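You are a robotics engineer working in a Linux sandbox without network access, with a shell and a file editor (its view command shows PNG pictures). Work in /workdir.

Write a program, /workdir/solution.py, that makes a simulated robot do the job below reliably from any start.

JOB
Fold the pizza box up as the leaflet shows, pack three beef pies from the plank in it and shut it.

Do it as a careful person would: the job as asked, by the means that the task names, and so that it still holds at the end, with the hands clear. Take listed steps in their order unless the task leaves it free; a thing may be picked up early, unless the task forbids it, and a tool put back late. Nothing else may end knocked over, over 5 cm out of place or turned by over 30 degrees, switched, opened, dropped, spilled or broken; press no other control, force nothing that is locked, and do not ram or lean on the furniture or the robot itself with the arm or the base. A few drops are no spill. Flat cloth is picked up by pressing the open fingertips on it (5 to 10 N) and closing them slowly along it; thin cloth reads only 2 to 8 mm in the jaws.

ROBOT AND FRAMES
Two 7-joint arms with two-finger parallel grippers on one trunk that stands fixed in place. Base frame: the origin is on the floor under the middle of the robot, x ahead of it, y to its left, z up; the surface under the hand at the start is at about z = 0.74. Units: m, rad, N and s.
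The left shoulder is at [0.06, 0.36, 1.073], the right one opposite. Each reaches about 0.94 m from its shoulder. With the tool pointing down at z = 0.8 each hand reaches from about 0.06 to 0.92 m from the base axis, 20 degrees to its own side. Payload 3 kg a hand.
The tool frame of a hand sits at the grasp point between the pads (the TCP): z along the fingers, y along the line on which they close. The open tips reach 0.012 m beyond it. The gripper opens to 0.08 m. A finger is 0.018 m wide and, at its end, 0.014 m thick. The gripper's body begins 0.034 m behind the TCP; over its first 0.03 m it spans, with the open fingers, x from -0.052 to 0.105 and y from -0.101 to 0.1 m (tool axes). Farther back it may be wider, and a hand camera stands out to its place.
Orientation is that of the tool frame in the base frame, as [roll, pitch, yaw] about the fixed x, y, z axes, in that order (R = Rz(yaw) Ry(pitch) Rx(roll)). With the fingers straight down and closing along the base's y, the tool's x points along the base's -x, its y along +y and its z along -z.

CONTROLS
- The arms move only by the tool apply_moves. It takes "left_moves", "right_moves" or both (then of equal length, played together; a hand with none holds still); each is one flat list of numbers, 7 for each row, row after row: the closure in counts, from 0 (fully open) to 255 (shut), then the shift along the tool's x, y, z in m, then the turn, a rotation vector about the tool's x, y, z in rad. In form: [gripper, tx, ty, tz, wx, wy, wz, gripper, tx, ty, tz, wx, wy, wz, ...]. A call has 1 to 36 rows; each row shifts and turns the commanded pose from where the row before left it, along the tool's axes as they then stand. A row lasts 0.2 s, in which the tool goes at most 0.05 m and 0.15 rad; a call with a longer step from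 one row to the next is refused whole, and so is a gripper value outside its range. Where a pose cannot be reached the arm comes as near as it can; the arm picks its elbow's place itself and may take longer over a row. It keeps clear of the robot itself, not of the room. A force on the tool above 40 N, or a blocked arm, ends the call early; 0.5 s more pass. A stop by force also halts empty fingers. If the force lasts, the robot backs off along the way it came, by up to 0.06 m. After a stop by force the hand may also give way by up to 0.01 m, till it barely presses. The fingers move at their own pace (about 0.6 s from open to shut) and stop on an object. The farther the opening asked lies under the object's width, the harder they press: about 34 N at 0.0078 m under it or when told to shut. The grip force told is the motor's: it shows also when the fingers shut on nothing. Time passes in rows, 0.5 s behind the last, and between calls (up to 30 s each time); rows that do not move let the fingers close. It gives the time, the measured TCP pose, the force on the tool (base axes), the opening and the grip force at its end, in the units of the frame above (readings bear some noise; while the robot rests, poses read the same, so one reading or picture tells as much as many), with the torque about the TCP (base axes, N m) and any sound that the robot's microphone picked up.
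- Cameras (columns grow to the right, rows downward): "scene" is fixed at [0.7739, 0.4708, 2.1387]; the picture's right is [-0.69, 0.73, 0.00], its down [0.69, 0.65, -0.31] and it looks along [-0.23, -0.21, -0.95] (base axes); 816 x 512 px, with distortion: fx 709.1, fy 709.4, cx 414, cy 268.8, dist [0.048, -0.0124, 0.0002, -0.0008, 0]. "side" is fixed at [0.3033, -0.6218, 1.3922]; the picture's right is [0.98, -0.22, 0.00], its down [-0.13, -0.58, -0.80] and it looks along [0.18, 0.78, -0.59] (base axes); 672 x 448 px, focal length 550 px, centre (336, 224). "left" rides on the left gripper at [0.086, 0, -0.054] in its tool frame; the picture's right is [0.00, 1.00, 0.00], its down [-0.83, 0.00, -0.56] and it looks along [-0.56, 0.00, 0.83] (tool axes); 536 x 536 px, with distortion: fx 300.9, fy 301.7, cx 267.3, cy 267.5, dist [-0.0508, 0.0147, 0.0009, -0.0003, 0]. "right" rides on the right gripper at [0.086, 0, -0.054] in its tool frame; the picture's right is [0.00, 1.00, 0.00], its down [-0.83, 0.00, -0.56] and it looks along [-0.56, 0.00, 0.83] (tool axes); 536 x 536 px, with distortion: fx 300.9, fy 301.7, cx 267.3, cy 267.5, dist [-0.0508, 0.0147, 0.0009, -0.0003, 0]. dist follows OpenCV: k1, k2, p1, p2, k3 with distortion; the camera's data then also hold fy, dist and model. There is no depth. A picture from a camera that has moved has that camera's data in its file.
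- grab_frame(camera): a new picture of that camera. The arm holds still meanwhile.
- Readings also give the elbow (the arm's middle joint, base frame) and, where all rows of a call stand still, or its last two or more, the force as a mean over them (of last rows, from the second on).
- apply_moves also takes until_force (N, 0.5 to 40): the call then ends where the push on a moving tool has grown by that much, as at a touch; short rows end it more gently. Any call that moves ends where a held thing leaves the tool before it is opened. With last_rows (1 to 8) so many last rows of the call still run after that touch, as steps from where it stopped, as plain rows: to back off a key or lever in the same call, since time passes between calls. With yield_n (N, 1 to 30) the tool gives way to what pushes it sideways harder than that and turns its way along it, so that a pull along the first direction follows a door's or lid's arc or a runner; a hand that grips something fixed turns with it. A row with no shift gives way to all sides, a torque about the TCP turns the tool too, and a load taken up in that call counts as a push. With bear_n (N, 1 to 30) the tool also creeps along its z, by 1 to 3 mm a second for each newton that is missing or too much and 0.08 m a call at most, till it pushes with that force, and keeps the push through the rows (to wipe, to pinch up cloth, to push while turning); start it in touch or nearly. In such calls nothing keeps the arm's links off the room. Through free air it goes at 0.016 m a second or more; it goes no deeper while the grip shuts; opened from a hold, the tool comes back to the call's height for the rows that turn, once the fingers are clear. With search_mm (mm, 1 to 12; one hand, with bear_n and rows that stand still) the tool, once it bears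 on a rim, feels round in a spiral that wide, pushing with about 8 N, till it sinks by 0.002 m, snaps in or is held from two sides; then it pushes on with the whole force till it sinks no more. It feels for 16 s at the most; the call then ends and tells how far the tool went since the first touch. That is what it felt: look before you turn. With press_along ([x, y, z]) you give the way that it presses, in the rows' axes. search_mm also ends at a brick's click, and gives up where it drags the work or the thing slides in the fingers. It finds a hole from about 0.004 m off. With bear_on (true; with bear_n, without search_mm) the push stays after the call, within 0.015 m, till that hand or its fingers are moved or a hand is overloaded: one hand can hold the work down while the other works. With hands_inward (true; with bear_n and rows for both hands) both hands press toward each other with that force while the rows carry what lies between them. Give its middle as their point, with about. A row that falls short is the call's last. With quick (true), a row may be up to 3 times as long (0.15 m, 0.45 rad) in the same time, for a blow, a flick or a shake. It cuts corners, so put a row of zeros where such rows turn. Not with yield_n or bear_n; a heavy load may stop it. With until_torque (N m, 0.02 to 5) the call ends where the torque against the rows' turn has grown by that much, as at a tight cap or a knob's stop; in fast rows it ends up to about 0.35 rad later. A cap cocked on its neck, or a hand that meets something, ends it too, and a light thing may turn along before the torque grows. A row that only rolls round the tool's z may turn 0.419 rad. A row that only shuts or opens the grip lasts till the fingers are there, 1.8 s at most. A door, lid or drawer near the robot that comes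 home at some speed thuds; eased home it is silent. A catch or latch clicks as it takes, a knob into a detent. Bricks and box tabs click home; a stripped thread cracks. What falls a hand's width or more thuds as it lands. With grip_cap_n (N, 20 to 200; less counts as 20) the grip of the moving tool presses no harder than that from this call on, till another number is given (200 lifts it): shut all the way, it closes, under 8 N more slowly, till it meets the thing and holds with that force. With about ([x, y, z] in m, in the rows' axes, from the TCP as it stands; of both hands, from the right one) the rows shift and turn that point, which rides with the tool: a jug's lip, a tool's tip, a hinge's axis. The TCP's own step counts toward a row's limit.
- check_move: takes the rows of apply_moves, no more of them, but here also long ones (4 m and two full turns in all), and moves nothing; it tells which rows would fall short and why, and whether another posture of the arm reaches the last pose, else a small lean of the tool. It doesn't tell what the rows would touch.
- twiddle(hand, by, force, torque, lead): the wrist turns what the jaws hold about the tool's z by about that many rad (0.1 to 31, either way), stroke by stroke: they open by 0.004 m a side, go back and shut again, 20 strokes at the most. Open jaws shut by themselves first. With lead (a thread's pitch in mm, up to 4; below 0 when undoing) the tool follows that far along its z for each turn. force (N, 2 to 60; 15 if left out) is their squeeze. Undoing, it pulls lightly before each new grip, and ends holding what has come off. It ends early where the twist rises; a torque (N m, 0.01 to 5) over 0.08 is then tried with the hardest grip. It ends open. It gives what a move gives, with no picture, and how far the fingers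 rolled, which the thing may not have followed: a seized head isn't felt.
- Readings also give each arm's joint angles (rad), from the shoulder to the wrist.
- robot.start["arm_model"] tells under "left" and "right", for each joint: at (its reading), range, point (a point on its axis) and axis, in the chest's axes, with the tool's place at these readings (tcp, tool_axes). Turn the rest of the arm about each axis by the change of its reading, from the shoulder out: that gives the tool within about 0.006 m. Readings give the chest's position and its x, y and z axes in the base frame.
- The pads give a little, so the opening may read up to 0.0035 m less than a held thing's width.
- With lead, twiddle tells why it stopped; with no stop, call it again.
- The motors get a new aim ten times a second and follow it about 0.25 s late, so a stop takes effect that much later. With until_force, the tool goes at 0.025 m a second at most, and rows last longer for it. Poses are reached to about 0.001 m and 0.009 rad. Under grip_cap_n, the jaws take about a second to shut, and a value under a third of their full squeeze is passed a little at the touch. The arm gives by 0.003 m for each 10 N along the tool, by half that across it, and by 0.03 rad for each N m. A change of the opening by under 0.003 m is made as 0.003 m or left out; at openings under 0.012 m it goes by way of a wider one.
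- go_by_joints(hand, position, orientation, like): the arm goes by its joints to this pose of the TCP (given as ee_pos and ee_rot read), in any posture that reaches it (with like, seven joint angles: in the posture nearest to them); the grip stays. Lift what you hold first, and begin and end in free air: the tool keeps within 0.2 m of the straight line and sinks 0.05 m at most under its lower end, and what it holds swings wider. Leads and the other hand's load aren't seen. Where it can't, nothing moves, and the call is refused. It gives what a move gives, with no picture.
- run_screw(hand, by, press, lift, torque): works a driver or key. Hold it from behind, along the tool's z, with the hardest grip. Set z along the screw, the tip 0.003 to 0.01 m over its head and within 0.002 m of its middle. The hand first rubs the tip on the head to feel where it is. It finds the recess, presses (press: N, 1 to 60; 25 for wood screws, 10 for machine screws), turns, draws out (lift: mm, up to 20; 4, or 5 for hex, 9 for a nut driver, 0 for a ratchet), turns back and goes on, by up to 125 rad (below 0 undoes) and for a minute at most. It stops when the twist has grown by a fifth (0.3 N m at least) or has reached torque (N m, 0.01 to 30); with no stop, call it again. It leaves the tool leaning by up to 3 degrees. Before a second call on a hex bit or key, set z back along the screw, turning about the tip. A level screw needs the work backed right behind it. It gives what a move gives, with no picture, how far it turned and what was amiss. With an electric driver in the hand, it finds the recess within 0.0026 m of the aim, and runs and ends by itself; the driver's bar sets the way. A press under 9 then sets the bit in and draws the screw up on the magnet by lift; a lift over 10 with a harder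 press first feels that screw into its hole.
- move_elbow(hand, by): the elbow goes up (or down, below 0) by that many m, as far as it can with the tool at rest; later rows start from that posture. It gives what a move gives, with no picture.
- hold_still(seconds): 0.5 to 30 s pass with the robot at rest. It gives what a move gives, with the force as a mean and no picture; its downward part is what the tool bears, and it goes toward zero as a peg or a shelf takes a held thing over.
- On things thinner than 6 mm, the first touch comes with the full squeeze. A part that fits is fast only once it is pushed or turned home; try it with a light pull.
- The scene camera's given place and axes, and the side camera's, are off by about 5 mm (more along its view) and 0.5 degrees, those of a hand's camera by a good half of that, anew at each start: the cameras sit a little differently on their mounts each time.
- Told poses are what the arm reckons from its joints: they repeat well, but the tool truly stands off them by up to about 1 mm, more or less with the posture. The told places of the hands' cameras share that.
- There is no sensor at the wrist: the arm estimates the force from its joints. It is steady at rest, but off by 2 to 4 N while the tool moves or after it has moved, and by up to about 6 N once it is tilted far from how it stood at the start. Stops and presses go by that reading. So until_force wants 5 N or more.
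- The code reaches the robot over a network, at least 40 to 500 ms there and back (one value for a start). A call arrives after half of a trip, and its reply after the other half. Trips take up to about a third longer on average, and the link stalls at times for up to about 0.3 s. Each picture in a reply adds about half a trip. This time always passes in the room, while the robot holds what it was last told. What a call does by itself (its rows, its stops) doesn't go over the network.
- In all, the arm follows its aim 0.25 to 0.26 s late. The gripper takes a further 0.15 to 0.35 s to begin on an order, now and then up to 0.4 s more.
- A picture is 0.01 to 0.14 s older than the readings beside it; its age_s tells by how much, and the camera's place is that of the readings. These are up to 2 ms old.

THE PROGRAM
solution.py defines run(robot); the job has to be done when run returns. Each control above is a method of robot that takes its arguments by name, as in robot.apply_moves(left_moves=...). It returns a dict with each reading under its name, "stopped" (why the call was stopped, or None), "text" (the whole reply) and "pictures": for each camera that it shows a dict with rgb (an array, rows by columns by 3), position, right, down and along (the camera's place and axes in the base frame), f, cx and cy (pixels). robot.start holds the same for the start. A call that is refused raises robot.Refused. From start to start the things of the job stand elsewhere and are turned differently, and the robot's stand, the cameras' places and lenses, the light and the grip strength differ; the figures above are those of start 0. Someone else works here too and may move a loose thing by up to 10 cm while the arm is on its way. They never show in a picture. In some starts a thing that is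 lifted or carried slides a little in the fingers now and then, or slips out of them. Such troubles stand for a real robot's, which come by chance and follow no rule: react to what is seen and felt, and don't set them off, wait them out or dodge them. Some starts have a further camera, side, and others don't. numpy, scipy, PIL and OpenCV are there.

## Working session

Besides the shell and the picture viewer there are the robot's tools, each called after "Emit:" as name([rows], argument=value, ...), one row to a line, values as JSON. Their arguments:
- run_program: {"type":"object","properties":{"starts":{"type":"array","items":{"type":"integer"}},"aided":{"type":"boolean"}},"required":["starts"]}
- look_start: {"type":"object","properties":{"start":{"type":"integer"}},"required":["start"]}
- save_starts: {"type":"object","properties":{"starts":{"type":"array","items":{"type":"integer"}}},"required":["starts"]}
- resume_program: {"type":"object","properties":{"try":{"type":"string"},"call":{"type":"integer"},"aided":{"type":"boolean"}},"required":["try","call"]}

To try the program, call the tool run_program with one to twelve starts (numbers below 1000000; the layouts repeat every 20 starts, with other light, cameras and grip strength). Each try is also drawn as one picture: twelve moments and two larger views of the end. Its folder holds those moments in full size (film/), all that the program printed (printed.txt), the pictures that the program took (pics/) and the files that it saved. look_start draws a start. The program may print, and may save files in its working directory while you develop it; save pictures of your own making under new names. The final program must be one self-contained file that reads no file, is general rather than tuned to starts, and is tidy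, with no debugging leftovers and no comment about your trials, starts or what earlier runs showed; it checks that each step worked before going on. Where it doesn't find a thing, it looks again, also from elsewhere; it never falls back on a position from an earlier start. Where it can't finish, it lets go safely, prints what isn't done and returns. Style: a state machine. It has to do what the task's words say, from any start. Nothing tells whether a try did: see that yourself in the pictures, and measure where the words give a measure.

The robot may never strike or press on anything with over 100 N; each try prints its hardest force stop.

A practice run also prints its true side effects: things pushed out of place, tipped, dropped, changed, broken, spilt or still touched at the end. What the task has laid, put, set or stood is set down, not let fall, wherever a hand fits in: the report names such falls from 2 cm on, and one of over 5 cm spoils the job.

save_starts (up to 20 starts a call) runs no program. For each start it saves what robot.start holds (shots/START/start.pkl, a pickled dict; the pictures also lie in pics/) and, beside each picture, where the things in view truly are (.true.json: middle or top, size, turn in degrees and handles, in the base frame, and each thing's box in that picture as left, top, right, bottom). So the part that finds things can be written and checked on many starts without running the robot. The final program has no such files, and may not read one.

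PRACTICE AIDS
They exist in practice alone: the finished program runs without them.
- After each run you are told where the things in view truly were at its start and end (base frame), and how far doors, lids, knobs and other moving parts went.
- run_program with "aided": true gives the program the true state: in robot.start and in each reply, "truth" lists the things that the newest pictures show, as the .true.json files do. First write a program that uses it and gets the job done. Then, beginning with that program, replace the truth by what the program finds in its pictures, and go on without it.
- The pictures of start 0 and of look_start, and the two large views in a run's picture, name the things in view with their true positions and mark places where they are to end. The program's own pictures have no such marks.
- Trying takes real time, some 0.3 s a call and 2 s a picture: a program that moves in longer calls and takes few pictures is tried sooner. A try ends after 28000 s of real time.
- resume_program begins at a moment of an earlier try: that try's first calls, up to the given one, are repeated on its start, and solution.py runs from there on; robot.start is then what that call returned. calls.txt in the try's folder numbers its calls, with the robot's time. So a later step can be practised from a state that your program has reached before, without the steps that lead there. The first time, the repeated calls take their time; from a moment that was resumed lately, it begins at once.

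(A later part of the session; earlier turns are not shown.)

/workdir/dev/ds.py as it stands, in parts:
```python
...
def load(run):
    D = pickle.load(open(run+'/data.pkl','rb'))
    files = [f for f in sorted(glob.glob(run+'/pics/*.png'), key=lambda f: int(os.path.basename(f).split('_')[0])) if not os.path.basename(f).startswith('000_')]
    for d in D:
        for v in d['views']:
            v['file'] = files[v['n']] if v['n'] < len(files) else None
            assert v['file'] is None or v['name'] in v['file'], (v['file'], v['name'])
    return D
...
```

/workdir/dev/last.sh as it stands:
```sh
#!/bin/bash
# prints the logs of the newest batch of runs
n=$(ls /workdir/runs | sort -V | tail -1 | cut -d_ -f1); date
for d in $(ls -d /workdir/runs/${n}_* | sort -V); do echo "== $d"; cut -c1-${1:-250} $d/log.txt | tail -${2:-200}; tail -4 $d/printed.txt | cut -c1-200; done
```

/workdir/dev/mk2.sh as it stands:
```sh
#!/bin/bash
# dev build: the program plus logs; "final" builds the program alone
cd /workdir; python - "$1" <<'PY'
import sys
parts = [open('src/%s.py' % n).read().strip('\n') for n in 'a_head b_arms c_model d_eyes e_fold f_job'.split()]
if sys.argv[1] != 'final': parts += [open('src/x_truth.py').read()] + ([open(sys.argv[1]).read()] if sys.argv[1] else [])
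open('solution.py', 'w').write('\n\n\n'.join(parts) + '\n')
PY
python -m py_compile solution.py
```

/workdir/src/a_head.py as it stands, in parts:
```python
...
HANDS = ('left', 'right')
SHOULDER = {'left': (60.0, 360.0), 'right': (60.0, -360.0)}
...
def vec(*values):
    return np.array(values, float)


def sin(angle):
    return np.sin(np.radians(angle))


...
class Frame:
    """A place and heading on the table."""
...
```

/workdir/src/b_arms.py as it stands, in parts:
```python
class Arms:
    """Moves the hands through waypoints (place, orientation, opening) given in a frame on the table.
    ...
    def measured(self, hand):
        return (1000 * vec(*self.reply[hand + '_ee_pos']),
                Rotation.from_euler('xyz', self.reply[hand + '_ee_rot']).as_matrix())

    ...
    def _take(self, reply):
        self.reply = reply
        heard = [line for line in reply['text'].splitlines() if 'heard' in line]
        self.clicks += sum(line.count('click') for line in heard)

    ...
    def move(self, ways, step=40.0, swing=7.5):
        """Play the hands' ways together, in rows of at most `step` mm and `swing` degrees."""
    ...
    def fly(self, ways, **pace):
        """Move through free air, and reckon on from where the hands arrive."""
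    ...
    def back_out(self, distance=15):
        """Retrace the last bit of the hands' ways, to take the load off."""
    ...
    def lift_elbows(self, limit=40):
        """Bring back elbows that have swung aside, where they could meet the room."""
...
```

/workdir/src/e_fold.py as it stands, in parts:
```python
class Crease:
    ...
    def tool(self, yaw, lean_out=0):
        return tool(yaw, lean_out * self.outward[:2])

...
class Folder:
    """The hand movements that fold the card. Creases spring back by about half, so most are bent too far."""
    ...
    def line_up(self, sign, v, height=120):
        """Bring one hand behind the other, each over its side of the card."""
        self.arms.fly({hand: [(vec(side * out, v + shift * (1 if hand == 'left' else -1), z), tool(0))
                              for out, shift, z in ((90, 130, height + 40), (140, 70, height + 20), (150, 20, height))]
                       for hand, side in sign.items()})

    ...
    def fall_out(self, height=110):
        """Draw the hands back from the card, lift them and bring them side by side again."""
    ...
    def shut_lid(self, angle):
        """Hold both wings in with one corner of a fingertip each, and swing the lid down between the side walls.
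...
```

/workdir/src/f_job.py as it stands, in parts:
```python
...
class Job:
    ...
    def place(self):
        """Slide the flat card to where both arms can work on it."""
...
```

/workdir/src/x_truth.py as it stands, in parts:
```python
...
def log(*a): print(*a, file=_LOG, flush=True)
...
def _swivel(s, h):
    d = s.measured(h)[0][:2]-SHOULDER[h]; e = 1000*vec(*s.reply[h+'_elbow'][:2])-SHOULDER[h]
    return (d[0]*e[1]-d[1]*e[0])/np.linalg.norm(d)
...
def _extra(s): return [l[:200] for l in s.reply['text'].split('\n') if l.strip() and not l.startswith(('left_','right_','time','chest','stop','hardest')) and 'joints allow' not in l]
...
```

Emit:
run_program(starts=[11])

```text
start 11: the program ran to its end; ended at 155 s after 85 calls; force stops 0; side effects: none; picture: runs/082_start11/film.png
truly, at the start (base frame, m): pizza box middle [0.67, 0.062, 0.741], turned 142.0 degrees; beef pie middle [0.676, 0.449, 0.766], turned -50.0 degrees; pizza box inside top [0.669, 0.061, 0.743], turned 142.0 degrees; beef pie middle [0.578, 0.461, 0.766], turned -10.0 degrees; beef pie middle [0.774, 0.46, 0.766], turned -90.0 degrees; pizza box back wall middle [0.597, -0.033, 0.741], turned to -0.0 degrees (shut 90.0, open 0.0); pizza box right back ear middle [0.506, 0.038, 0.741], turned to 0.0 degrees (shut 90.0, open 0.0); pizza box left back ear middle [0.688, -0.103, 0.741], turned to 0.0 degrees (shut 90.0, open 0.0); pizza box lid middle [0.526, -0.124, 0.741], turned to 0.0 degrees (shut 90.0, open 0.0); pizza box right side middle [0.579, 0.133, 0.741], turned to 0.0 degrees (shut 90.0, open 0.0); pizza box left side middle [0.762, -0.008, 0.741], turned to 0.0 degrees (shut 90.0, open 0.0); pizza box right lid wing middle [0.44,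 -0.062, 0.741], turned to 0.0 degrees (shut 90.0, open 0.0); pizza box left lid wing middle [0.608, -0.192, 0.741], turned to 0.0 degrees (shut 90.0, open 0.0); pizza box front wall middle [0.744, 0.158, 0.741], turned to -0.0 degrees (shut 90.0, open 0.0); pizza box right front ear middle [0.654, 0.23, 0.741], turned to -0.0 degrees (shut 90.0, open 0.0); pizza box wall top middle [0.761, 0.18, 0.741], turned to -0.0 degrees (shut 90.0, open 0.0)
truly, at the end (base frame, m): pizza box middle [0.67, 0.062, 0.741], turned 142.0 degrees; beef pie middle [0.676, 0.449, 0.766], turned -50.0 degrees; pizza box inside top [0.669, 0.061, 0.743], turned 142.0 degrees; beef pie middle [0.578, 0.461, 0.766], turned -10.0 degrees; beef pie middle [0.774, 0.46, 0.766], turned -90.0 degrees; pizza box lid middle [0.526, -0.124, 0.741], turned to 0.0 degrees (shut 90.0, open 0.0); pizza box right lid wing middle [0.44, -0.062, 0.741], turned to 0.0 degrees (shut 90.0, open 0.0); pizza box back wall middle [0.597, -0.033, 0.741], turned to -0.0 degrees (shut 90.0, open 0.0); pizza box right back ear middle [0.506, 0.038, 0.741], turned to 0.0 degrees (shut 90.0, open 0.0); pizza box lid flap middle [0.458, -0.212, 0.741], turned to 0.0 degrees (shut 90.0, open 0.0); pizza box left lid wing middle [0.608, -0.192, 0.741], turned to 0.0 degrees (shut 90.0, open 0.0); pizza box left back ear middle [0.688, -0.103, 0.741], turned to 0.0 degrees (shut 90.0, open 0.0); pizza box right side middle [0.579, 0.133, 0.741], turned to 0.0 degrees (shut 90.0, open 0.0); pizza box left side middle [0.762, -0.008, 0.741], turned to 0.0 degrees (shut 90.0, open 0.0); pizza box front wall middle [0.744, 0.158, 0.741], turned to -0.0 degrees (shut 90.0, open 0.0); pizza box right front ear middle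 [0.654, 0.23, 0.741], turned to -0.0 degrees (shut 90.0, open 0.0)
truly, parts that move: pizza box back wall turns from 90 (shut) to 0 (open) degrees: -0 at the start, -0 to -0 on the way, -0 at the end; pizza box right back ear turns from 90 (shut) to 0 (open) degrees: 0 at the start, 0 to 0 on the way, 0 at the end; pizza box left back ear turns from 90 (shut) to 0 (open) degrees: 0 at the start, 0 to 0 on the way, 0 at the end; pizza box lid turns from 90 (shut) to 0 (open) degrees: 0 at the start, 0 to 0 on the way, 0 at the end; pizza box right side turns from 90 (shut) to 0 (open) degrees: 0 at the start, 0 to 0 on the way, 0 at the end; pizza box left side turns from 90 (shut) to 0 (open) degrees: 0 at the start, 0 to 0 on the way, 0 at the end; pizza box right lid wing turns from 90 (shut) to 0 (open) degrees: 0 at the start, 0 to 0 on the way, 0 at the end; pizza box left lid wing turns from 90 (shut) to 0 (open) degrees: 0 at the start, 0 to 0 on the way, 0 at the end
```

```bash
cd /workdir; dev/last.sh 400
```

```text
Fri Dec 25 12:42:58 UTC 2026
== /workdir/runs/082_start11
435 -20 0 0 80(71,14)
every row is in reach
435 -20 0 21 80(76,13)
435 -20 0 32 80(81,9)
435 20 0 21 80(85,8)
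435 60 0 21 80(91,1)
435 -20 -6 21 80(86,5)
435 -20 -12 21 80(22,5)
435 20 -12 21 80(23,-1)
555 -20 0 0 80(12,-6)
555 -20 0 21 80(12,-6)
555 -20 0 32 80(13,-6)
555 20 0 21 80(16,-8)
555 60 0 21 80(15,-13)
555 -20 -6 21 80(14,-6)
555 -20 -12 21 80(17,-7)
555 20 -12 21 80(18,-7)
```

```bash
cd /workdir; cat > dev/y3.py <<'E'
def margin(robot, arms, f, v, st, z=30):
    sign = {'left': -1, 'right': 1}
    f.line_up(sign, v)
    arms.fly({h: (vec(s*140, v-s*st, z), tool(0, (-6*s, 0)), 40) for h, s in sign.items()})
    e0 = '(%.0f,%.0f)' % (_swivel(arms,'left'), _swivel(arms,'right')); got = 95
    try:
        for u in (125, 120, 115, 110, 105, 100, 95): arms.move({h: (vec(s*u, v-s*st, z),) for h, s in sign.items()})
    except Trouble: got = u+5
    out = '%s %d (%.0f,%.0f)' % (e0, got, _swivel(arms,'left'), _swivel(arms,'right'))
    log('J', [arms.reply[h+'_joint angles'] for h in HANDS]) if got > 95 else 0
    f.fall_out(); return out
def _play(s, chains): _play0(s, chains)
Arms._play = _play
def run(robot):
    arms = Arms(robot); f = Folder(arms); pickle.dump(robot.start['arm_model'], open('model.pkl','wb'))
    for x in (555, 435):
        for y, th, st in ((-20,0,0), (-20,0,21), (-20,0,32), (20,0,21), (60,0,21), (-20,-6,21), (-20,-12,21)):
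            arms.frame = Frame(x - 250*sin(th), y, th)
            try:
                arms.fly({'left': (vec(0,70,200), tool(-10,(20,-3))), 'right': (vec(0,-220,200), tool(10,(20,3)))}); arms.lift_elbows()
                log(x, y, th, st, margin(robot, arms, f, -250, st))
            except Trouble as e:
                log(x, y, th, st, 'T', e); f.fall_out()
E
dev/mk2.sh dev/y3.py
```

```text
(no output)
```

Emit:
run_program(starts=[11], aided=true)

```text
start 11: the program crashed; ended at 19 s after 12 calls; force stops 0; side effects: none; picture: runs/083_start11/film.png
truly, at the start (base frame, m): pizza box middle [0.67, 0.062, 0.741], turned 142.0 degrees; beef pie middle [0.676, 0.449, 0.766], turned -50.0 degrees; pizza box inside top [0.669, 0.061, 0.743], turned 142.0 degrees; beef pie middle [0.578, 0.461, 0.766], turned -10.0 degrees; beef pie middle [0.774, 0.46, 0.766], turned -90.0 degrees; pizza box back wall middle [0.597, -0.033, 0.741], turned to -0.0 degrees (shut 90.0, open 0.0); pizza box right back ear middle [0.506, 0.038, 0.741], turned to 0.0 degrees (shut 90.0, open 0.0); pizza box left back ear middle [0.688, -0.103, 0.741], turned to 0.0 degrees (shut 90.0, open 0.0); pizza box lid middle [0.526, -0.124, 0.741], turned to 0.0 degrees (shut 90.0, open 0.0); pizza box right side middle [0.579, 0.133, 0.741], turned to 0.0 degrees (shut 90.0, open 0.0); pizza box left side middle [0.762, -0.008, 0.741], turned to 0.0 degrees (shut 90.0, open 0.0); pizza box right lid wing middle [0.44, -0.062, 0.741], turned to 0.0 degrees (shut 90.0, open 0.0); pizza box left lid wing middle [0.608, -0.192, 0.741], turned to 0.0 degrees (shut 90.0, open 0.0); pizza box front wall middle [0.744, 0.158, 0.741], turned to -0.0 degrees (shut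 90.0, open 0.0); pizza box right front ear middle [0.654, 0.23, 0.741], turned to -0.0 degrees (shut 90.0, open 0.0); pizza box wall top middle [0.761, 0.18, 0.741], turned to -0.0 degrees (shut 90.0, open 0.0)
truly, at the end (base frame, m): pizza box middle [0.67, 0.062, 0.741], turned 142.0 degrees; beef pie middle [0.676, 0.449, 0.766], turned -50.0 degrees; pizza box inside top [0.669, 0.061, 0.743], turned 142.0 degrees; beef pie middle [0.578, 0.461, 0.766], turned -10.0 degrees; beef pie middle [0.774, 0.46, 0.766], turned -90.0 degrees; pizza box lid flap middle [0.458, -0.212, 0.741], turned to 0.0 degrees (shut 90.0, open 0.0); pizza box lid middle [0.526, -0.124, 0.741], turned to 0.0 degrees (shut 90.0, open 0.0); pizza box right lid wing middle [0.44, -0.062, 0.741], turned to 0.0 degrees (shut 90.0, open 0.0); pizza box left lid wing middle [0.608, -0.192, 0.741], turned to 0.0 degrees (shut 90.0, open 0.0); pizza box left back ear middle [0.688, -0.103, 0.741], turned to 0.0 degrees (shut 90.0, open 0.0); pizza box back wall middle [0.597, -0.033, 0.741], turned to -0.0 degrees (shut 90.0, open 0.0); pizza box right back ear middle [0.506, 0.038, 0.741], turned to 0.0 degrees (shut 90.0, open 0.0); pizza box left side middle [0.762, -0.008, 0.741], turned to 0.0 degrees (shut 90.0, open 0.0); pizza box right side middle [0.579, 0.133, 0.741], turned to 0.0 degrees (shut 90.0, open 0.0)
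truly, parts that move: pizza box back wall turns from 90 (shut) to 0 (open) degrees: -0 at the start, -0 to -0 on the way, -0 at the end; pizza box right back ear turns from 90 (shut) to 0 (open) degrees: 0 at the start, 0 to 0 on the way, 0 at the end; pizza box left back ear turns from 90 (shut) to 0 (open) degrees: 0 at the start, 0 to 0 on the way, 0 at the end; pizza box lid turns from 90 (shut) to 0 (open) degrees: 0 at the start, 0 to 0 on the way, 0 at the end; pizza box right side turns from 90 (shut) to 0 (open) degrees: 0 at the start, 0 to 0 on the way, 0 at the end; pizza box left side turns from 90 (shut) to 0 (open) degrees: 0 at the start, 0 to 0 on the way, 0 at the end; pizza box right lid wing turns from 90 (shut) to 0 (open) degrees: 0 at the start, 0 to 0 on the way, 0 at the end; pizza box left lid wing turns from 90 (shut) to 0 (open) degrees: 0 at the start, 0 to 0 on the way, 0 at the end
Traceback (most recent call last):
  File "solution.py", line 1381, in run
    log(x, y, th, st, margin(robot, arms, f, -250, st))
                      ~~~~~~^^^^^^^^^^^^^^^^^^^^^^^^^^
  File "solution.py", line 1371, in margin
    f.fall_out(); return out
    ~~~~~~~~~~^^
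  File "solution.py", line 733, in fall_out
    self.arms.fly(ways)
    ~~~~~~~~~~~~~^^^^^^
  File "solution.py", line 174, in fly
    self.move(ways, **pace)
    ~~~~~~~~~^^^^^^^^^^^^^^
  File "solution.py", line 146, in move
    self._play({hand: chain[first:first + 37] for hand, chain in poses.items()})
    ~~~~~~~~~~^^^^^^^^^^^^^^^^^^^^^^^^^^^^^^^^^^^^^^^^^^^^^^^^^^^^^^^^^^^^^^^^^^
  File "solution.py", line 1372, in _play
    def _play(s, chains): _play0(s, chains)
                          ~~~~~~^^^^^^^^^^^
  File "solution.py", line 163, in _play
    raise Trouble(why) if self.reply['stopped'] else OutOfReach(why)
<run_path>.Trouble: stopped in row 2 (left hand): the arm was blocked (arm near the other arm); the commanded pose is now the measured one

During handling of the above exception, another exception occurred:

Traceback (most recent call last):
  File "solution.py", line 1383, in run
    log(x, y, th, st, 'T', e); f.fall_out()
                               ~~~~~~~~~~^^
  File "solution.py", line 733, in fall_out
    self.arms.fly(ways)
    ~~~~~~~~~~~~~^^^^^^
  File "solution.py", line 174, in fly
    self.move(ways, **pace)
    ~~~~~~~~~^^^^^^^^^^^^^^
  File "solution.py", line 146, in move
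    self._play({hand: chain[first:first + 37] for hand, chain in poses.items()})
    ~~~~~~~~~~^^^^^^^^^^^^^^^^^^^^^^^^^^^^^^^^^^^^^^^^^^^^^^^^^^^^^^^^^^^^^^^^^^
  File "solution.py", line 1372, in _play
    def _play(s, chains): _play0(s, chains)
                          ~~~~~~^^^^^^^^^^^
  File "solution.py", line 163, in _play
    raise Trouble(why) if self.reply['stopped'] else OutOfReach(why)
<run_path>.OutOfReach: out of reach
```

```bash
cd /workdir; dev/last.sh 400
```

```text
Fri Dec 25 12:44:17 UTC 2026
== /workdir/runs/083_start11
J [[0.808, 1.068, 0.283, 1.213, -0.204, 0.948, 1.077], [0.981, 0.925, -0.822, 1.953, 1.103, 0.663, -0.527]]
555 -20 0 0 T stopped in row 2 (left hand): the arm was blocked (arm near the other arm); the commanded pose is now the measured one
                          ~~~~~~^^^^^^^^^^^
  File "solution.py", line 163, in _play
    raise Trouble(why) if self.reply['stopped'] else OutOfReach(why)
<run_path>.OutOfReach: out of reach
```

```bash
cd /workdir; python - <<'E'
import json,glob,numpy as np
for s in range(20):
    T={}
    for f in glob.glob('shots/%d/pics/*true.json'%s):
        d=json.load(open(f)); d=d if isinstance(d,list) else d['things']
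        for t in d: T.setdefault(t['name'],t)
    o=[(n,t) for n,t in T.items() if not n.startswith('pizza box ') and n!='beef pie']
    print(s,' | '.join('%s (%.0f,%.0f) %.0f%s'%(n.replace('pizza ','').replace('box leaflet','LEAF'),t['centre'][0]*1000,t['centre'][1]*1000,(t['yaw']+360)%360-180 if n=='pizza box' else t['yaw'], '' if n in('pizza box','plank') else ' '+str([round(x*1000) for x in t['size']])) for n,t in o))
E
```

```text
0 box (433,145) 23 | LEAF (774,16) -90 [420, 193, 265]
1 box (531,166) 8
2 box (652,174) -6 | plank (544,620) -94
3 box (437,67) 7 | plank (493,365) 74
4 box (448,72) 0 | LEAF (730,-61) -86 [420, 193, 265] | plank (560,335) 77
5 box (467,4) -21 | plank (462,336) -88 | LEAF (855,-4) -74 [420, 193, 265]
6 box (437,114) -6 | plank (480,498) 106
7 box (418,-62) 13 | LEAF (789,-40) -93 [420, 193, 265] | plank (502,372) 164
8 box (439,30) 16 | plank (524,367) -151
9 box (415,-4) 8 | plank (538,329) -82
10 box (606,196) -9 | plank (581,505) 86
11 box (670,62) -38
12 box (437,41) -11 | plank (450,422) 69 | LEAF (767,22) -92 [420, 193, 265]
13 box (462,-12) 3 | plank (439,330) 80
14 box (496,24) -28 | LEAF (798,-7) -94 [420, 193, 265] | plank (539,418) -23
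15 box (387,90) 5 | plank (441,463) -44 | LEAF (692,-86) -95 [420, 193, 265]
16 box (423,32) 7 | plank (439,421) -173
17 box (484,5) 2 | LEAF (746,-45) -82 [420, 193, 265] | plank (451,305) -101
18 box (498,61) -25 | plank (558,458) -103
19 box (415,-19) -3 | LEAF (851,19) -87 [420, 193, 265] | plank (510,298) 63
```

```bash
cd /workdir; cat > dev/y3.py <<'E'
def margin(robot, arms, f, v, st, z=30):
    sign = {'left': -1, 'right': 1}
    f.line_up(sign, v)
    arms.fly({h: (vec(s*140, v-s*st, z), tool(0, (-6*s, 0)), 40) for h, s in sign.items()})
    e0 = '(%.0f,%.0f)' % (_swivel(arms,'left'), _swivel(arms,'right')); got = 95
    try:
        for u in (120, 114, 108, 102, 95): arms.move({h: (vec(s*u, v-s*st, z),) for h, s in sign.items()})
    except Trouble: got = u+.5
    out = '%s %.1f (%.0f,%.0f)' % (e0, got, _swivel(arms,'left'), _swivel(arms,'right'))
    if got > 95: arms.back_out(25)
    f.fall_out(); return out
def _play(s, chains): _play0(s, chains)
Arms._play = _play
def run(robot):
    arms = Arms(robot); f = Folder(arms); give = Arms.give
    for x, y, th in ((432,10,-10), (460,10,-10), (520,10,-10), (545,10,-10), (545,10,-14), (545,-10,-10), (400,10,-10)):
        arms.frame = Frame(x, y, th)
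        try:
            arms.fly({'left': (vec(0,70,200), tool(-10,(20,-3))), 'right': (vec(0,-220,200), tool(10,(20,3)))}); arms.lift_elbows()
            log(x, y, th, margin(robot, arms, f, -250, 21))
            arms.fly({'left': (vec(0,70,270), tool(-10,(20,-3))), 'right': (vec(0,-220,270), tool(10,(20,3)))}); arms.lift_elbows()
            Arms.give = lambda s, h: vec(5 if h == 'right' else -5, 0, 0)
            f.shut_lid({'back': 35, 'lid': 7, 'far wing': 44, 'near wing': 44}); log('   shut ok (%.0f,%.0f)' % (_swivel(arms,'left'), _swivel(arms,'right')))
        except Trouble as e:
            log(x, y, th, 'T', e, _extra(arms), arms.place('right'))
            try: arms.back_out(25); f.fall_out()
            except Trouble as e: log('   TT', e)
E
dev/mk2.sh dev/y3.py
```

```text
(no output)
```

Emit:
run_program(starts=[11], aided=true)

```text
start 11: the program ran to its end; ended at 253 s after 113 calls; force stops 0; side effects: none; picture: runs/084_start11/film.png
truly, at the start (base frame, m): pizza box middle [0.67, 0.062, 0.741], turned 142.0 degrees; beef pie middle [0.676, 0.449, 0.766], turned -50.0 degrees; pizza box inside top [0.669, 0.061, 0.743], turned 142.0 degrees; beef pie middle [0.578, 0.461, 0.766], turned -10.0 degrees; beef pie middle [0.774, 0.46, 0.766], turned -90.0 degrees; pizza box back wall middle [0.597, -0.033, 0.741], turned to -0.0 degrees (shut 90.0, open 0.0); pizza box right back ear middle [0.506, 0.038, 0.741], turned to 0.0 degrees (shut 90.0, open 0.0); pizza box left back ear middle [0.688, -0.103, 0.741], turned to 0.0 degrees (shut 90.0, open 0.0); pizza box lid middle [0.526, -0.124, 0.741], turned to 0.0 degrees (shut 90.0, open 0.0); pizza box right side middle [0.579, 0.133, 0.741], turned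 to 0.0 degrees (shut 90.0, open 0.0); pizza box left side middle [0.762, -0.008, 0.741], turned to 0.0 degrees (shut 90.0, open 0.0); pizza box right lid wing middle [0.44, -0.062, 0.741], turned to 0.0 degrees (shut 90.0, open 0.0); pizza box left lid wing middle [0.608, -0.192, 0.741], turned to 0.0 degrees (shut 90.0, open 0.0); pizza box front wall middle [0.744, 0.158, 0.741], turned to -0.0 degrees (shut 90.0, open 0.0); pizza box right front ear middle [0.654, 0.23, 0.741], turned to -0.0 degrees (shut 90.0, open 0.0); pizza box wall top middle [0.761, 0.18, 0.741], turned to -0.0 degrees (shut 90.0, open 0.0)
truly, at the end (base frame, m): pizza box middle [0.67, 0.062, 0.741], turned 142.0 degrees; beef pie middle [0.676, 0.449, 0.766], turned -50.0 degrees; pizza box inside top [0.669, 0.061, 0.743], turned 142.0 degrees; beef pie middle [0.578, 0.461, 0.766], turned -10.0 degrees; beef pie middle [0.774, 0.46, 0.766], turned -90.0 degrees; pizza box lid flap middle [0.458, -0.212, 0.741], turned to 0.0 degrees (shut 90.0, open 0.0); pizza box left lid wing middle [0.608, -0.192, 0.741], turned to 0.0 degrees (shut 90.0, open 0.0); pizza box lid middle [0.526, -0.124, 0.741], turned to 0.0 degrees (shut 90.0, open 0.0); pizza box right lid wing middle [0.44, -0.062, 0.741], turned to 0.0 degrees (shut 90.0, open 0.0); pizza box left back ear middle [0.688, -0.103, 0.741], turned to 0.0 degrees (shut 90.0, open 0.0); pizza box back wall middle [0.597, -0.033, 0.741], turned to -0.0 degrees (shut 90.0, open 0.0); pizza box right back ear middle [0.506, 0.038, 0.741], turned to 0.0 degrees (shut 90.0, open 0.0); pizza box left side middle [0.762, -0.008, 0.741], turned to 0.0 degrees (shut 90.0, open 0.0)
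truly, parts that move: pizza box back wall turns from 90 (shut) to 0 (open) degrees: -0 at the start, -0 to -0 on the way, -0 at the end; pizza box right back ear turns from 90 (shut) to 0 (open) degrees: 0 at the start, 0 to 0 on the way, 0 at the end; pizza box left back ear turns from 90 (shut) to 0 (open) degrees: 0 at the start, 0 to 0 on the way, 0 at the end; pizza box lid turns from 90 (shut) to 0 (open) degrees: 0 at the start, 0 to 0 on the way, 0 at the end; pizza box right side turns from 90 (shut) to 0 (open) degrees: 0 at the start, 0 to 0 on the way, 0 at the end; pizza box left side turns from 90 (shut) to 0 (open) degrees: 0 at the start, 0 to 0 on the way, 0 at the end; pizza box right lid wing turns from 90 (shut) to 0 (open) degrees: 0 at the start, 0 to 0 on the way, 0 at the end; pizza box left lid wing turns from 90 (shut) to 0 (open) degrees: 0 at the start, 0 to 0 on the way, 0 at the end
```

```bash
cd /workdir; dev/last.sh 400
```

```text
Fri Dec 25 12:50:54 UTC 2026
== /workdir/runs/084_start11
432 10 -10 (80,14) 102.5 (79,75)
   shut ok (-39,26)
460 10 -10 (103,60) 108.5 (100,57)
   shut ok (-10,42)
520 10 -10 (62,80) 108.5 (60,76)
   shut ok (2,47)
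545 10 -10 (75,69) 108.5 (73,72)
   shut ok (11,30)
545 10 -14 (54,52) 120.5 (52,51)
   shut ok (8,38)
545 -10 -10 (62,60) 108.5 (59,58)
   shut ok (11,40)
400 10 -10 (95,46) 102.5 (94,172)
400 10 -10 T out of reach ['left hand out of reach, approached as far as the arm can: row 11 (row 11: the arm would meet the other arm; short by 0.008 m and 0.0 rad)'] [ 149.7 -263.1  240. ]
   TT out of reach
```

```bash
cd /workdir; cat > dev/y3.py <<'E'
def fk(model, q):
    R, o, P = np.eye(3), np.zeros(3), []
    for j, a in zip(model['joints'], q):
        p, ax = R@vec(*j['point'])+o, R@vec(*j['axis']); P.append((p, ax))
        T = Rotation.from_rotvec(ax*(a-j['at'])).as_matrix(); R, o = T@R, T@(o-p)+p
    return P, R@vec(*model['tcp'])+o, R
def swung(robot, arms, hand, want):
    m = robot.start['arm_model'][hand]; q = vec(*arms.reply[hand+'_joint angles'])
    def sw(q):
        P, t, _ = fk(m, q); d = t[:2]*1000-SHOULDER[hand]; e = P[3][0][:2]*1000-SHOULDER[hand]
        return (d[0]*e[1]-d[1]*e[0])/np.linalg.norm(d)
    want += sw(q)-_swivel(arms, hand)
    for _ in range(300):
        P, t, _ = fk(m, q); n = np.linalg.svd(np.array([np.r_[np.cross(a, t-p), a] for p, a in P]).T)[2][-1]*.01
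        q = min((q+n, q-n), key=lambda x: abs(sw(x)-want))
    arms._take(robot.go_by_joints(hand=hand, position=arms.reply[hand+'_ee_pos'], orientation=arms.reply[hand+'_ee_rot'], like=[float(x) for x in q])); arms.aim[hand] = arms.measured(hand)
def E(arms): return '(%.0f,%.0f)' % (_swivel(arms,'left'), _swivel(arms,'right'))
def _play(s, chains): _play0(s, chains)
Arms._play = _play
def run(robot):
    arms = Arms(robot); f = Folder(arms); sign = {'left': -1, 'right': 1}; v, st, z = -250, 21, 30; first = True
    log({k: (x if k != 'joints' else x[:2]) for k, x in robot.start['arm_model']['left'].items()} if isinstance(robot.start['arm_model']['left'], dict) else robot.start['arm_model']['left'])
    for x, y, th, el, er in ((555,-15,0,0,0), (555,-15,0,0,-120), (555,-15,0,-80,-120), (555,-15,0,100,-120), (555,-15,0,100,100), (545,10,-10,0,0), (545,10,-10,0,-120), (545,10,-10,-80,-120)):
        arms.frame = Frame(x, y, th); o = []
        try:
            arms.fly({'left': (vec(-80,-100,160), tool(0)), 'right': (vec(80,-380,160), tool(0))})
            swung(robot, arms, 'left', el); swung(robot, arms, 'right', er); o.append(E(arms))
            f.line_up(sign, v); o.append(E(arms))
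            arms.fly({h: (vec(s*140, v-s*st, z), tool(0, (-6*s, 0)), 40) for h, s in sign.items()}); o.append(E(arms))
            for u in (120, 114, 108, 102, 95): arms.move({h: (vec(s*u, v-s*st, z),) for h, s in sign.items()}); o.append('%d%s'%(u, E(arms)))
        except Trouble as e:
            o.append('T'+E(arms))
            if first: robot.grab_frame(camera='scene'); robot.grab_frame(camera='side'); first = False
            arms.back_out(25)
        log(x, y, th, *o); f.fall_out()
E
python - <<'E'
import pickle; s=pickle.load(open('/workdir/shots/11/start.pkl','rb')); m=s['arm_model']['left']; print(type(m), m.keys() if isinstance(m,dict) else m); print(m); print(s['pictures'].keys())
E
```

```text
<class 'dict'> dict_keys(['at', 'range', 'point', 'axis', 'slides', 'tcp', 'tool_axes'])
{'at': [-0.08133, -0.38659, 0.01868, 2.54329, 0.00855, 0.98506, -0.06842], 'range': [[-2.86234, 2.86234], [-1.72788, 1.72788], [-2.86234, 2.86234], [0.10472, 3.03687], [-2.86234, 2.86234], [-0.57596, 3.12414], [-3.64774, 2.07694]], 'point': [[0.06, 0.36, 0.0], [0.06, 0.36, 0.0], [-0.0588, 0.3503, 0.2927], [0.0175, 0.355, 0.3238], [0.3823, 0.3794, 0.1802], [0.3823, 0.3794, 0.1802], [0.47, 0.3855, 0.0732]], 'axis': [[0.0, 0.0, -1.0], [-0.0812, 0.9967, 0.0], [0.3758, 0.0306, -0.9262], [-0.064, 0.9979, 0.007], [-0.8313, -0.0572, 0.5529], [-0.0688, 0.9976, -0.0001], [0.0001, 0.0001, 1.0]], 'slides': [False, False, False, False, False, False, False], 'tcp': [0.47, 0.3854, -0.0268], 'tool_axes': [[-1.0, -0.0004, 0.0001], [-0.0004, 1.0, -0.0001], [-0.0001, -0.0001, -1.0]]}
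dict_keys(['scene', 'right', 'left', 'side'])
```

```bash
cd /workdir; python - <<'E'
s=open('dev/y3.py').read()
s=s.replace("""    for j, a in zip(model['joints'], q):
        p, ax = R@vec(*j['point'])+o, R@vec(*j['axis']); P.append((p, ax))
        T = Rotation.from_rotvec(ax*(a-j['at']))""","""    for pt, axis, at, a in zip(model['point'], model['axis'], model['at'], q):
        p, ax = R@vec(*pt)+o, R@vec(*axis); P.append((p, ax))
        T = Rotation.from_rotvec(ax*(a-at))""")
s='\n'.join(l for l in s.split('\n') if not l.startswith('    log({k'))
open('dev/y3.py','w').write(s)
E
dev/mk2.sh dev/y3.py
```

```text
(no output)
```

Emit:
run_program(starts=[11], aided=true)

```text
start 11: the program ran to its end; ended at 120 s after 85 calls; force stops 0; side effects: none; picture: runs/085_start11/film.png
truly, at the start (base frame, m): pizza box middle [0.67, 0.062, 0.741], turned 142.0 degrees; beef pie middle [0.676, 0.449, 0.766], turned -50.0 degrees; pizza box inside top [0.669, 0.061, 0.743], turned 142.0 degrees; beef pie middle [0.578, 0.461, 0.766], turned -10.0 degrees; beef pie middle [0.774, 0.46, 0.766], turned -90.0 degrees; pizza box back wall middle [0.597, -0.033, 0.741], turned to -0.0 degrees (shut 90.0, open 0.0); pizza box right back ear middle [0.506, 0.038, 0.741], turned to 0.0 degrees (shut 90.0, open 0.0); pizza box left back ear middle [0.688, -0.103, 0.741], turned to 0.0 degrees (shut 90.0, open 0.0); pizza box lid middle [0.526, -0.124, 0.741], turned to 0.0 degrees (shut 90.0, open 0.0); pizza box right side middle [0.579, 0.133, 0.741], turned to 0.0 degrees (shut 90.0, open 0.0); pizza box left side middle [0.762, -0.008, 0.741], turned to 0.0 degrees (shut 90.0, open 0.0); pizza box right lid wing middle [0.44, -0.062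, 0.741], turned to 0.0 degrees (shut 90.0, open 0.0); pizza box left lid wing middle [0.608, -0.192, 0.741], turned to 0.0 degrees (shut 90.0, open 0.0); pizza box front wall middle [0.744, 0.158, 0.741], turned to -0.0 degrees (shut 90.0, open 0.0); pizza box right front ear middle [0.654, 0.23, 0.741], turned to -0.0 degrees (shut 90.0, open 0.0); pizza box wall top middle [0.761, 0.18, 0.741], turned to -0.0 degrees (shut 90.0, open 0.0)
truly, at the end (base frame, m): pizza box middle [0.67, 0.062, 0.741], turned 142.0 degrees; beef pie middle [0.676, 0.449, 0.766], turned -50.0 degrees; pizza box inside top [0.669, 0.061, 0.743], turned 142.0 degrees; beef pie middle [0.578, 0.461, 0.766], turned -10.0 degrees; beef pie middle [0.774, 0.46, 0.766], turned -90.0 degrees; pizza box right lid wing middle [0.44, -0.062, 0.741], turned to 0.0 degrees (shut 90.0, open 0.0); pizza box lid middle [0.526, -0.124, 0.741], turned to 0.0 degrees (shut 90.0, open 0.0); pizza box right back ear middle [0.506, 0.038, 0.741], turned to 0.0 degrees (shut 90.0, open 0.0); pizza box lid flap middle [0.458, -0.212, 0.741], turned to 0.0 degrees (shut 90.0, open 0.0); pizza box back wall middle [0.597, -0.033, 0.741], turned to -0.0 degrees (shut 90.0, open 0.0); pizza box left lid wing middle [0.608, -0.192, 0.741], turned to 0.0 degrees (shut 90.0, open 0.0); pizza box left back ear middle [0.688, -0.103, 0.741], turned to 0.0 degrees (shut 90.0, open 0.0); pizza box right side middle [0.579, 0.133, 0.741], turned to 0.0 degrees (shut 90.0, open 0.0); pizza box left side middle [0.762, -0.008, 0.741], turned to 0.0 degrees (shut 90.0, open 0.0); pizza box right front ear middle [0.654, 0.23, 0.741], turned to -0.0 degrees (shut 90.0, open 0.0); pizza box front wall middle [0.744,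 0.158, 0.741], turned to -0.0 degrees (shut 90.0, open 0.0)
truly, parts that move: pizza box back wall turns from 90 (shut) to 0 (open) degrees: -0 at the start, -0 to -0 on the way, -0 at the end; pizza box right back ear turns from 90 (shut) to 0 (open) degrees: 0 at the start, 0 to 0 on the way, 0 at the end; pizza box left back ear turns from 90 (shut) to 0 (open) degrees: 0 at the start, 0 to 0 on the way, 0 at the end; pizza box lid turns from 90 (shut) to 0 (open) degrees: 0 at the start, 0 to 0 on the way, 0 at the end; pizza box right side turns from 90 (shut) to 0 (open) degrees: 0 at the start, 0 to 0 on the way, 0 at the end; pizza box left side turns from 90 (shut) to 0 (open) degrees: 0 at the start, 0 to 0 on the way, 0 at the end; pizza box right lid wing turns from 90 (shut) to 0 (open) degrees: 0 at the start, 0 to 0 on the way, 0 at the end; pizza box left lid wing turns from 90 (shut) to 0 (open) degrees: 0 at the start, 0 to 0 on the way, 0 at the end
```

```bash
cd /workdir; dev/last.sh 400; ls runs/085*/pics
```

```text
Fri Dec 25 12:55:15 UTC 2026
== /workdir/runs/085_start11
555 -15 0 (1,-0) (7,-4) (19,-4) T(19,8)
555 -15 0 (-0,-122) (4,-128) (18,-132) T(17,-133)
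555 -15 0 (-76,-120) (-68,-126) (-57,-133) T(-56,-134)
555 -15 0 (95,-121) (94,-127) (103,-128) 120(99,-185) T(98,-184)
555 -15 0 (93,93) (91,101) (103,104) 120(98,107) 114(96,108) T(95,107)
545 10 -10 (2,0) (10,-4) (24,2) T(25,27)
545 10 -10 (3,-110) (11,-138) (26,-140) 120(25,-139) 114(25,-138) 108(24,-138) T(24,-137)
545 10 -10 (-72,-109) (-77,-140) (-72,-141) 120(-71,-140) 114(-71,-139) 108(-70,-139) 102(111,-139) 95(109,-166)
000_left.json
000_left.png
000_right.json
000_right.png
000_scene.json
000_scene.png
000_side.json
000_side.png
009_scene.json
009_scene.png
010_side.json
010_side.png
```

```bash
cd /workdir; python -c "
import cv2,numpy as np
a=cv2.imread('runs/085_start11/pics/009_scene.png'); b=cv2.imread('runs/085_start11/pics/010_side.png')
b=cv2.resize(b,(768,512)); cv2.imwrite('/tmp/m.png',np.hstack([a,b]))"
```

```text
(no output)
```

View /tmp/m.png

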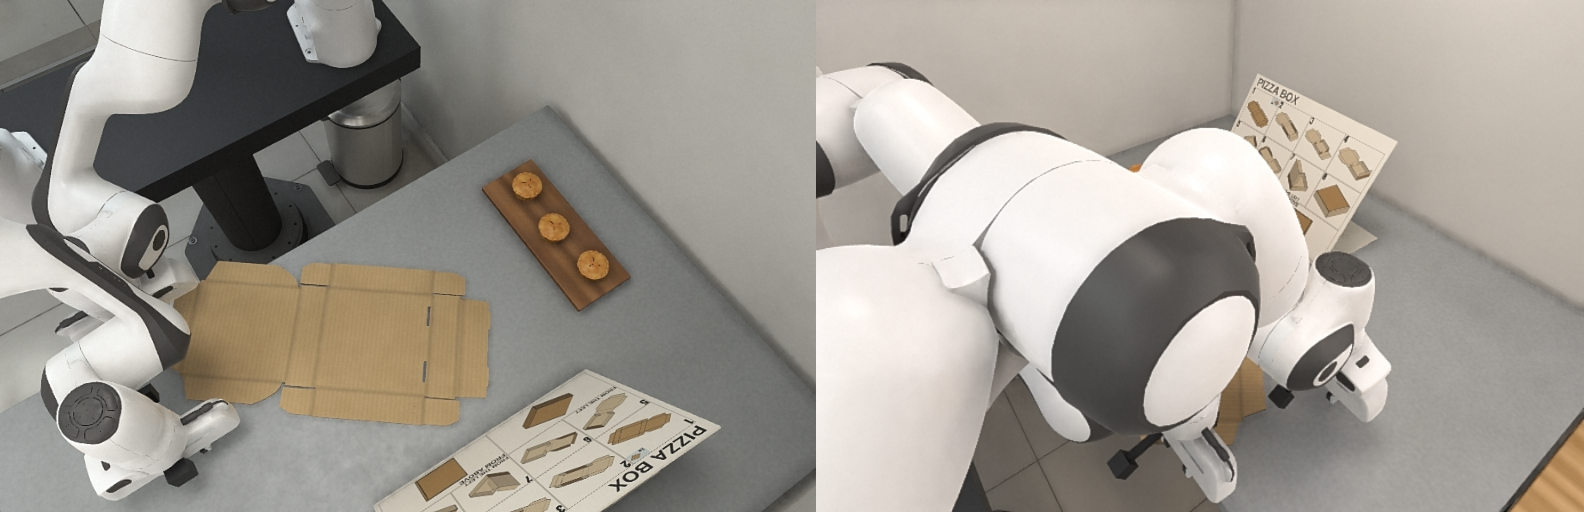

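```bash
cd /workdir; python - <<'E'
s=open('dev/y3.py').read()
a=s.index("    for x, y, th, el, er in"); b=s.index("\n",a)
s=s[:a]+"    first = False\n    for x, y, th, el, er, st in ((555,-15,0,160,0,21), (555,-15,0,220,0,21), (555,-15,0,160,-120,21), (555,-15,0,160,100,21), (555,-15,0,160,0,0), (555,-15,0,160,0,-21), (555,-15,0,0,0,-21), (555,-15,0,160,0,32), (545,10,-10,160,0,21), (545,10,-10,160,-120,21), (495,-20,0,160,0,21), (435,-45,0,160,0,21), (435,-45,0,160,-100,21), (435,-20,0,160,0,21)):"+s[b:]
s=s.replace("o.append(E(arms))\n            f.line_up","J = arms.reply['left_joint angles']\n            f.line_up").replace("log(x, y, th, *o)","log(x, y, th, st, *o[1:2], *o[-2:], J)")
open('dev/y3.py','w').write(s)
E
dev/mk2.sh dev/y3.py
```

```text
(no output)
```

Emit:
run_program(starts=[11], aided=true)

```text
start 11: the program ran to its end; ended at 234 s after 149 calls; force stops 0; side effects: none; picture: runs/086_start11/film.png
truly, at the start (base frame, m): pizza box middle [0.67, 0.062, 0.741], turned 142.0 degrees; beef pie middle [0.676, 0.449, 0.766], turned -50.0 degrees; pizza box inside top [0.669, 0.061, 0.743], turned 142.0 degrees; beef pie middle [0.578, 0.461, 0.766], turned -10.0 degrees; beef pie middle [0.774, 0.46, 0.766], turned -90.0 degrees; pizza box back wall middle [0.597, -0.033, 0.741], turned to -0.0 degrees (shut 90.0, open 0.0); pizza box right back ear middle [0.506, 0.038, 0.741], turned to 0.0 degrees (shut 90.0, open 0.0); pizza box left back ear middle [0.688, -0.103, 0.741], turned to 0.0 degrees (shut 90.0, open 0.0); pizza box lid middle [0.526, -0.124, 0.741], turned to 0.0 degrees (shut 90.0, open 0.0); pizza box right side middle [0.579, 0.133, 0.741], turned to 0.0 degrees (shut 90.0, open 0.0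); pizza box left side middle [0.762, -0.008, 0.741], turned to 0.0 degrees (shut 90.0, open 0.0); pizza box right lid wing middle [0.44, -0.062, 0.741], turned to 0.0 degrees (shut 90.0, open 0.0); pizza box left lid wing middle [0.608, -0.192, 0.741], turned to 0.0 degrees (shut 90.0, open 0.0); pizza box front wall middle [0.744, 0.158, 0.741], turned to -0.0 degrees (shut 90.0, open 0.0); pizza box right front ear middle [0.654, 0.23, 0.741], turned to -0.0 degrees (shut 90.0, open 0.0); pizza box wall top middle [0.761, 0.18, 0.741], turned to -0.0 degrees (shut 90.0, open 0.0)
truly, at the end (base frame, m): pizza box middle [0.67, 0.062, 0.741], turned 142.0 degrees; beef pie middle [0.676, 0.449, 0.766], turned -50.0 degrees; pizza box inside top [0.669, 0.061, 0.743], turned 142.0 degrees; beef pie middle [0.578, 0.461, 0.766], turned -10.0 degrees; beef pie middle [0.774, 0.46, 0.766], turned -90.0 degrees; pizza box right lid wing middle [0.44, -0.062, 0.741], turned to 0.0 degrees (shut 90.0, open 0.0); pizza box lid flap middle [0.458, -0.212, 0.741], turned to 0.0 degrees (shut 90.0, open 0.0); pizza box lid middle [0.526, -0.124, 0.741], turned to 0.0 degrees (shut 90.0, open 0.0); pizza box right back ear middle [0.506, 0.038, 0.741], turned to 0.0 degrees (shut 90.0, open 0.0); pizza box left lid wing middle [0.608, -0.192, 0.741], turned to 0.0 degrees (shut 90.0, open 0.0); pizza box back wall middle [0.597, -0.033, 0.741], turned to -0.0 degrees (shut 90.0, open 0.0); pizza box left back ear middle [0.688, -0.103, 0.741], turned to 0.0 degrees (shut 90.0, open 0.0); pizza box right side middle [0.579, 0.133, 0.741], turned to 0.0 degrees (shut 90.0, open 0.0); pizza box left side middle [0.762, -0.008, 0.741], turned to 0.0 degrees (shut 90.0, open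 0.0)
truly, parts that move: pizza box back wall turns from 90 (shut) to 0 (open) degrees: -0 at the start, -0 to -0 on the way, -0 at the end; pizza box right back ear turns from 90 (shut) to 0 (open) degrees: 0 at the start, 0 to 0 on the way, 0 at the end; pizza box left back ear turns from 90 (shut) to 0 (open) degrees: 0 at the start, 0 to 0 on the way, 0 at the end; pizza box lid turns from 90 (shut) to 0 (open) degrees: 0 at the start, 0 to 0 on the way, 0 at the end; pizza box right side turns from 90 (shut) to 0 (open) degrees: 0 at the start, 0 to 0 on the way, 0 at the end; pizza box left side turns from 90 (shut) to 0 (open) degrees: 0 at the start, 0 to 0 on the way, 0 at the end; pizza box right lid wing turns from 90 (shut) to 0 (open) degrees: 0 at the start, 0 to 0 on the way, 0 at the end; pizza box left lid wing turns from 90 (shut) to 0 (open) degrees: 0 at the start, 0 to 0 on the way, 0 at the end
```

```bash
cd /workdir; dev/last.sh 400
```

```text
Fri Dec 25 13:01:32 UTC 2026
== /workdir/runs/086_start11
555 -15 0 21 (137,-3) (137,-3) T(135,12) [-0.037, 0.77, 1.016, 1.852, -0.789, 0.993, 1.335]
555 -15 0 21 (170,-2) (170,-2) T(169,13) [-0.195, 1.089, 1.312, 1.815, -1.138, 1.236, 1.484]
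555 -15 0 21 (139,-134) (139,-134) T(135,-135) [-0.033, 0.77, 1.016, 1.848, -0.792, 0.995, 1.335]
555 -15 0 21 (138,107) 114(129,107) T(128,108) [-0.033, 0.768, 1.016, 1.852, -0.791, 0.99, 1.337]
555 -15 0 0 (126,-2) 114(-47,12) T(-46,12) [-0.031, 0.764, 1.011, 1.855, -0.785, 0.983, 1.325]
555 -15 0 -21 (110,-2) 108(36,79) T(36,81) [-0.038, 0.763, 1.014, 1.859, -0.777, 0.974, 1.325]
555 -15 0 -21 (19,-2) 114(17,-2) T(17,-1) [0.841, 0.459, 0.012, 1.899, -0.005, 0.787, 0.859]
555 -15 0 32 (143,-1) (143,-1) T(142,17) [-0.031, 0.77, 1.016, 1.847, -0.785, 0.997, 1.325]
545 10 -10 21 (162,2) (162,2) T(161,26) [-0.166, 0.653, 1.07, 2.047, -0.747, 0.897, 1.159]
545 10 -10 21 (162,-141) 102(154,-139) 95(153,-165) [-0.161, 0.656, 1.065, 2.044, -0.745, 0.901, 1.15]
495 -20 0 21 (149,-4) 108(94,148) T(93,148) [-0.033, 0.682, 1.047, 1.995, -0.759, 0.922, 1.419]
435 -45 0 21 (152,12) 102(60,176) T(60,177) [0.038, 0.66, 1.07, 2.04, -0.761, 0.904, 1.531]
435 -45 0 21 (151,-94) (151,-94) T(149,-92) [0.042, 0.66, 1.066, 2.039, -0.752, 0.906, 1.531]
435 -20 0 21 (159,-27) (159,-27) T(157,-67) [-0.042, 0.609, 1.103, 2.124, -0.74, 0.864, 1.513]
```

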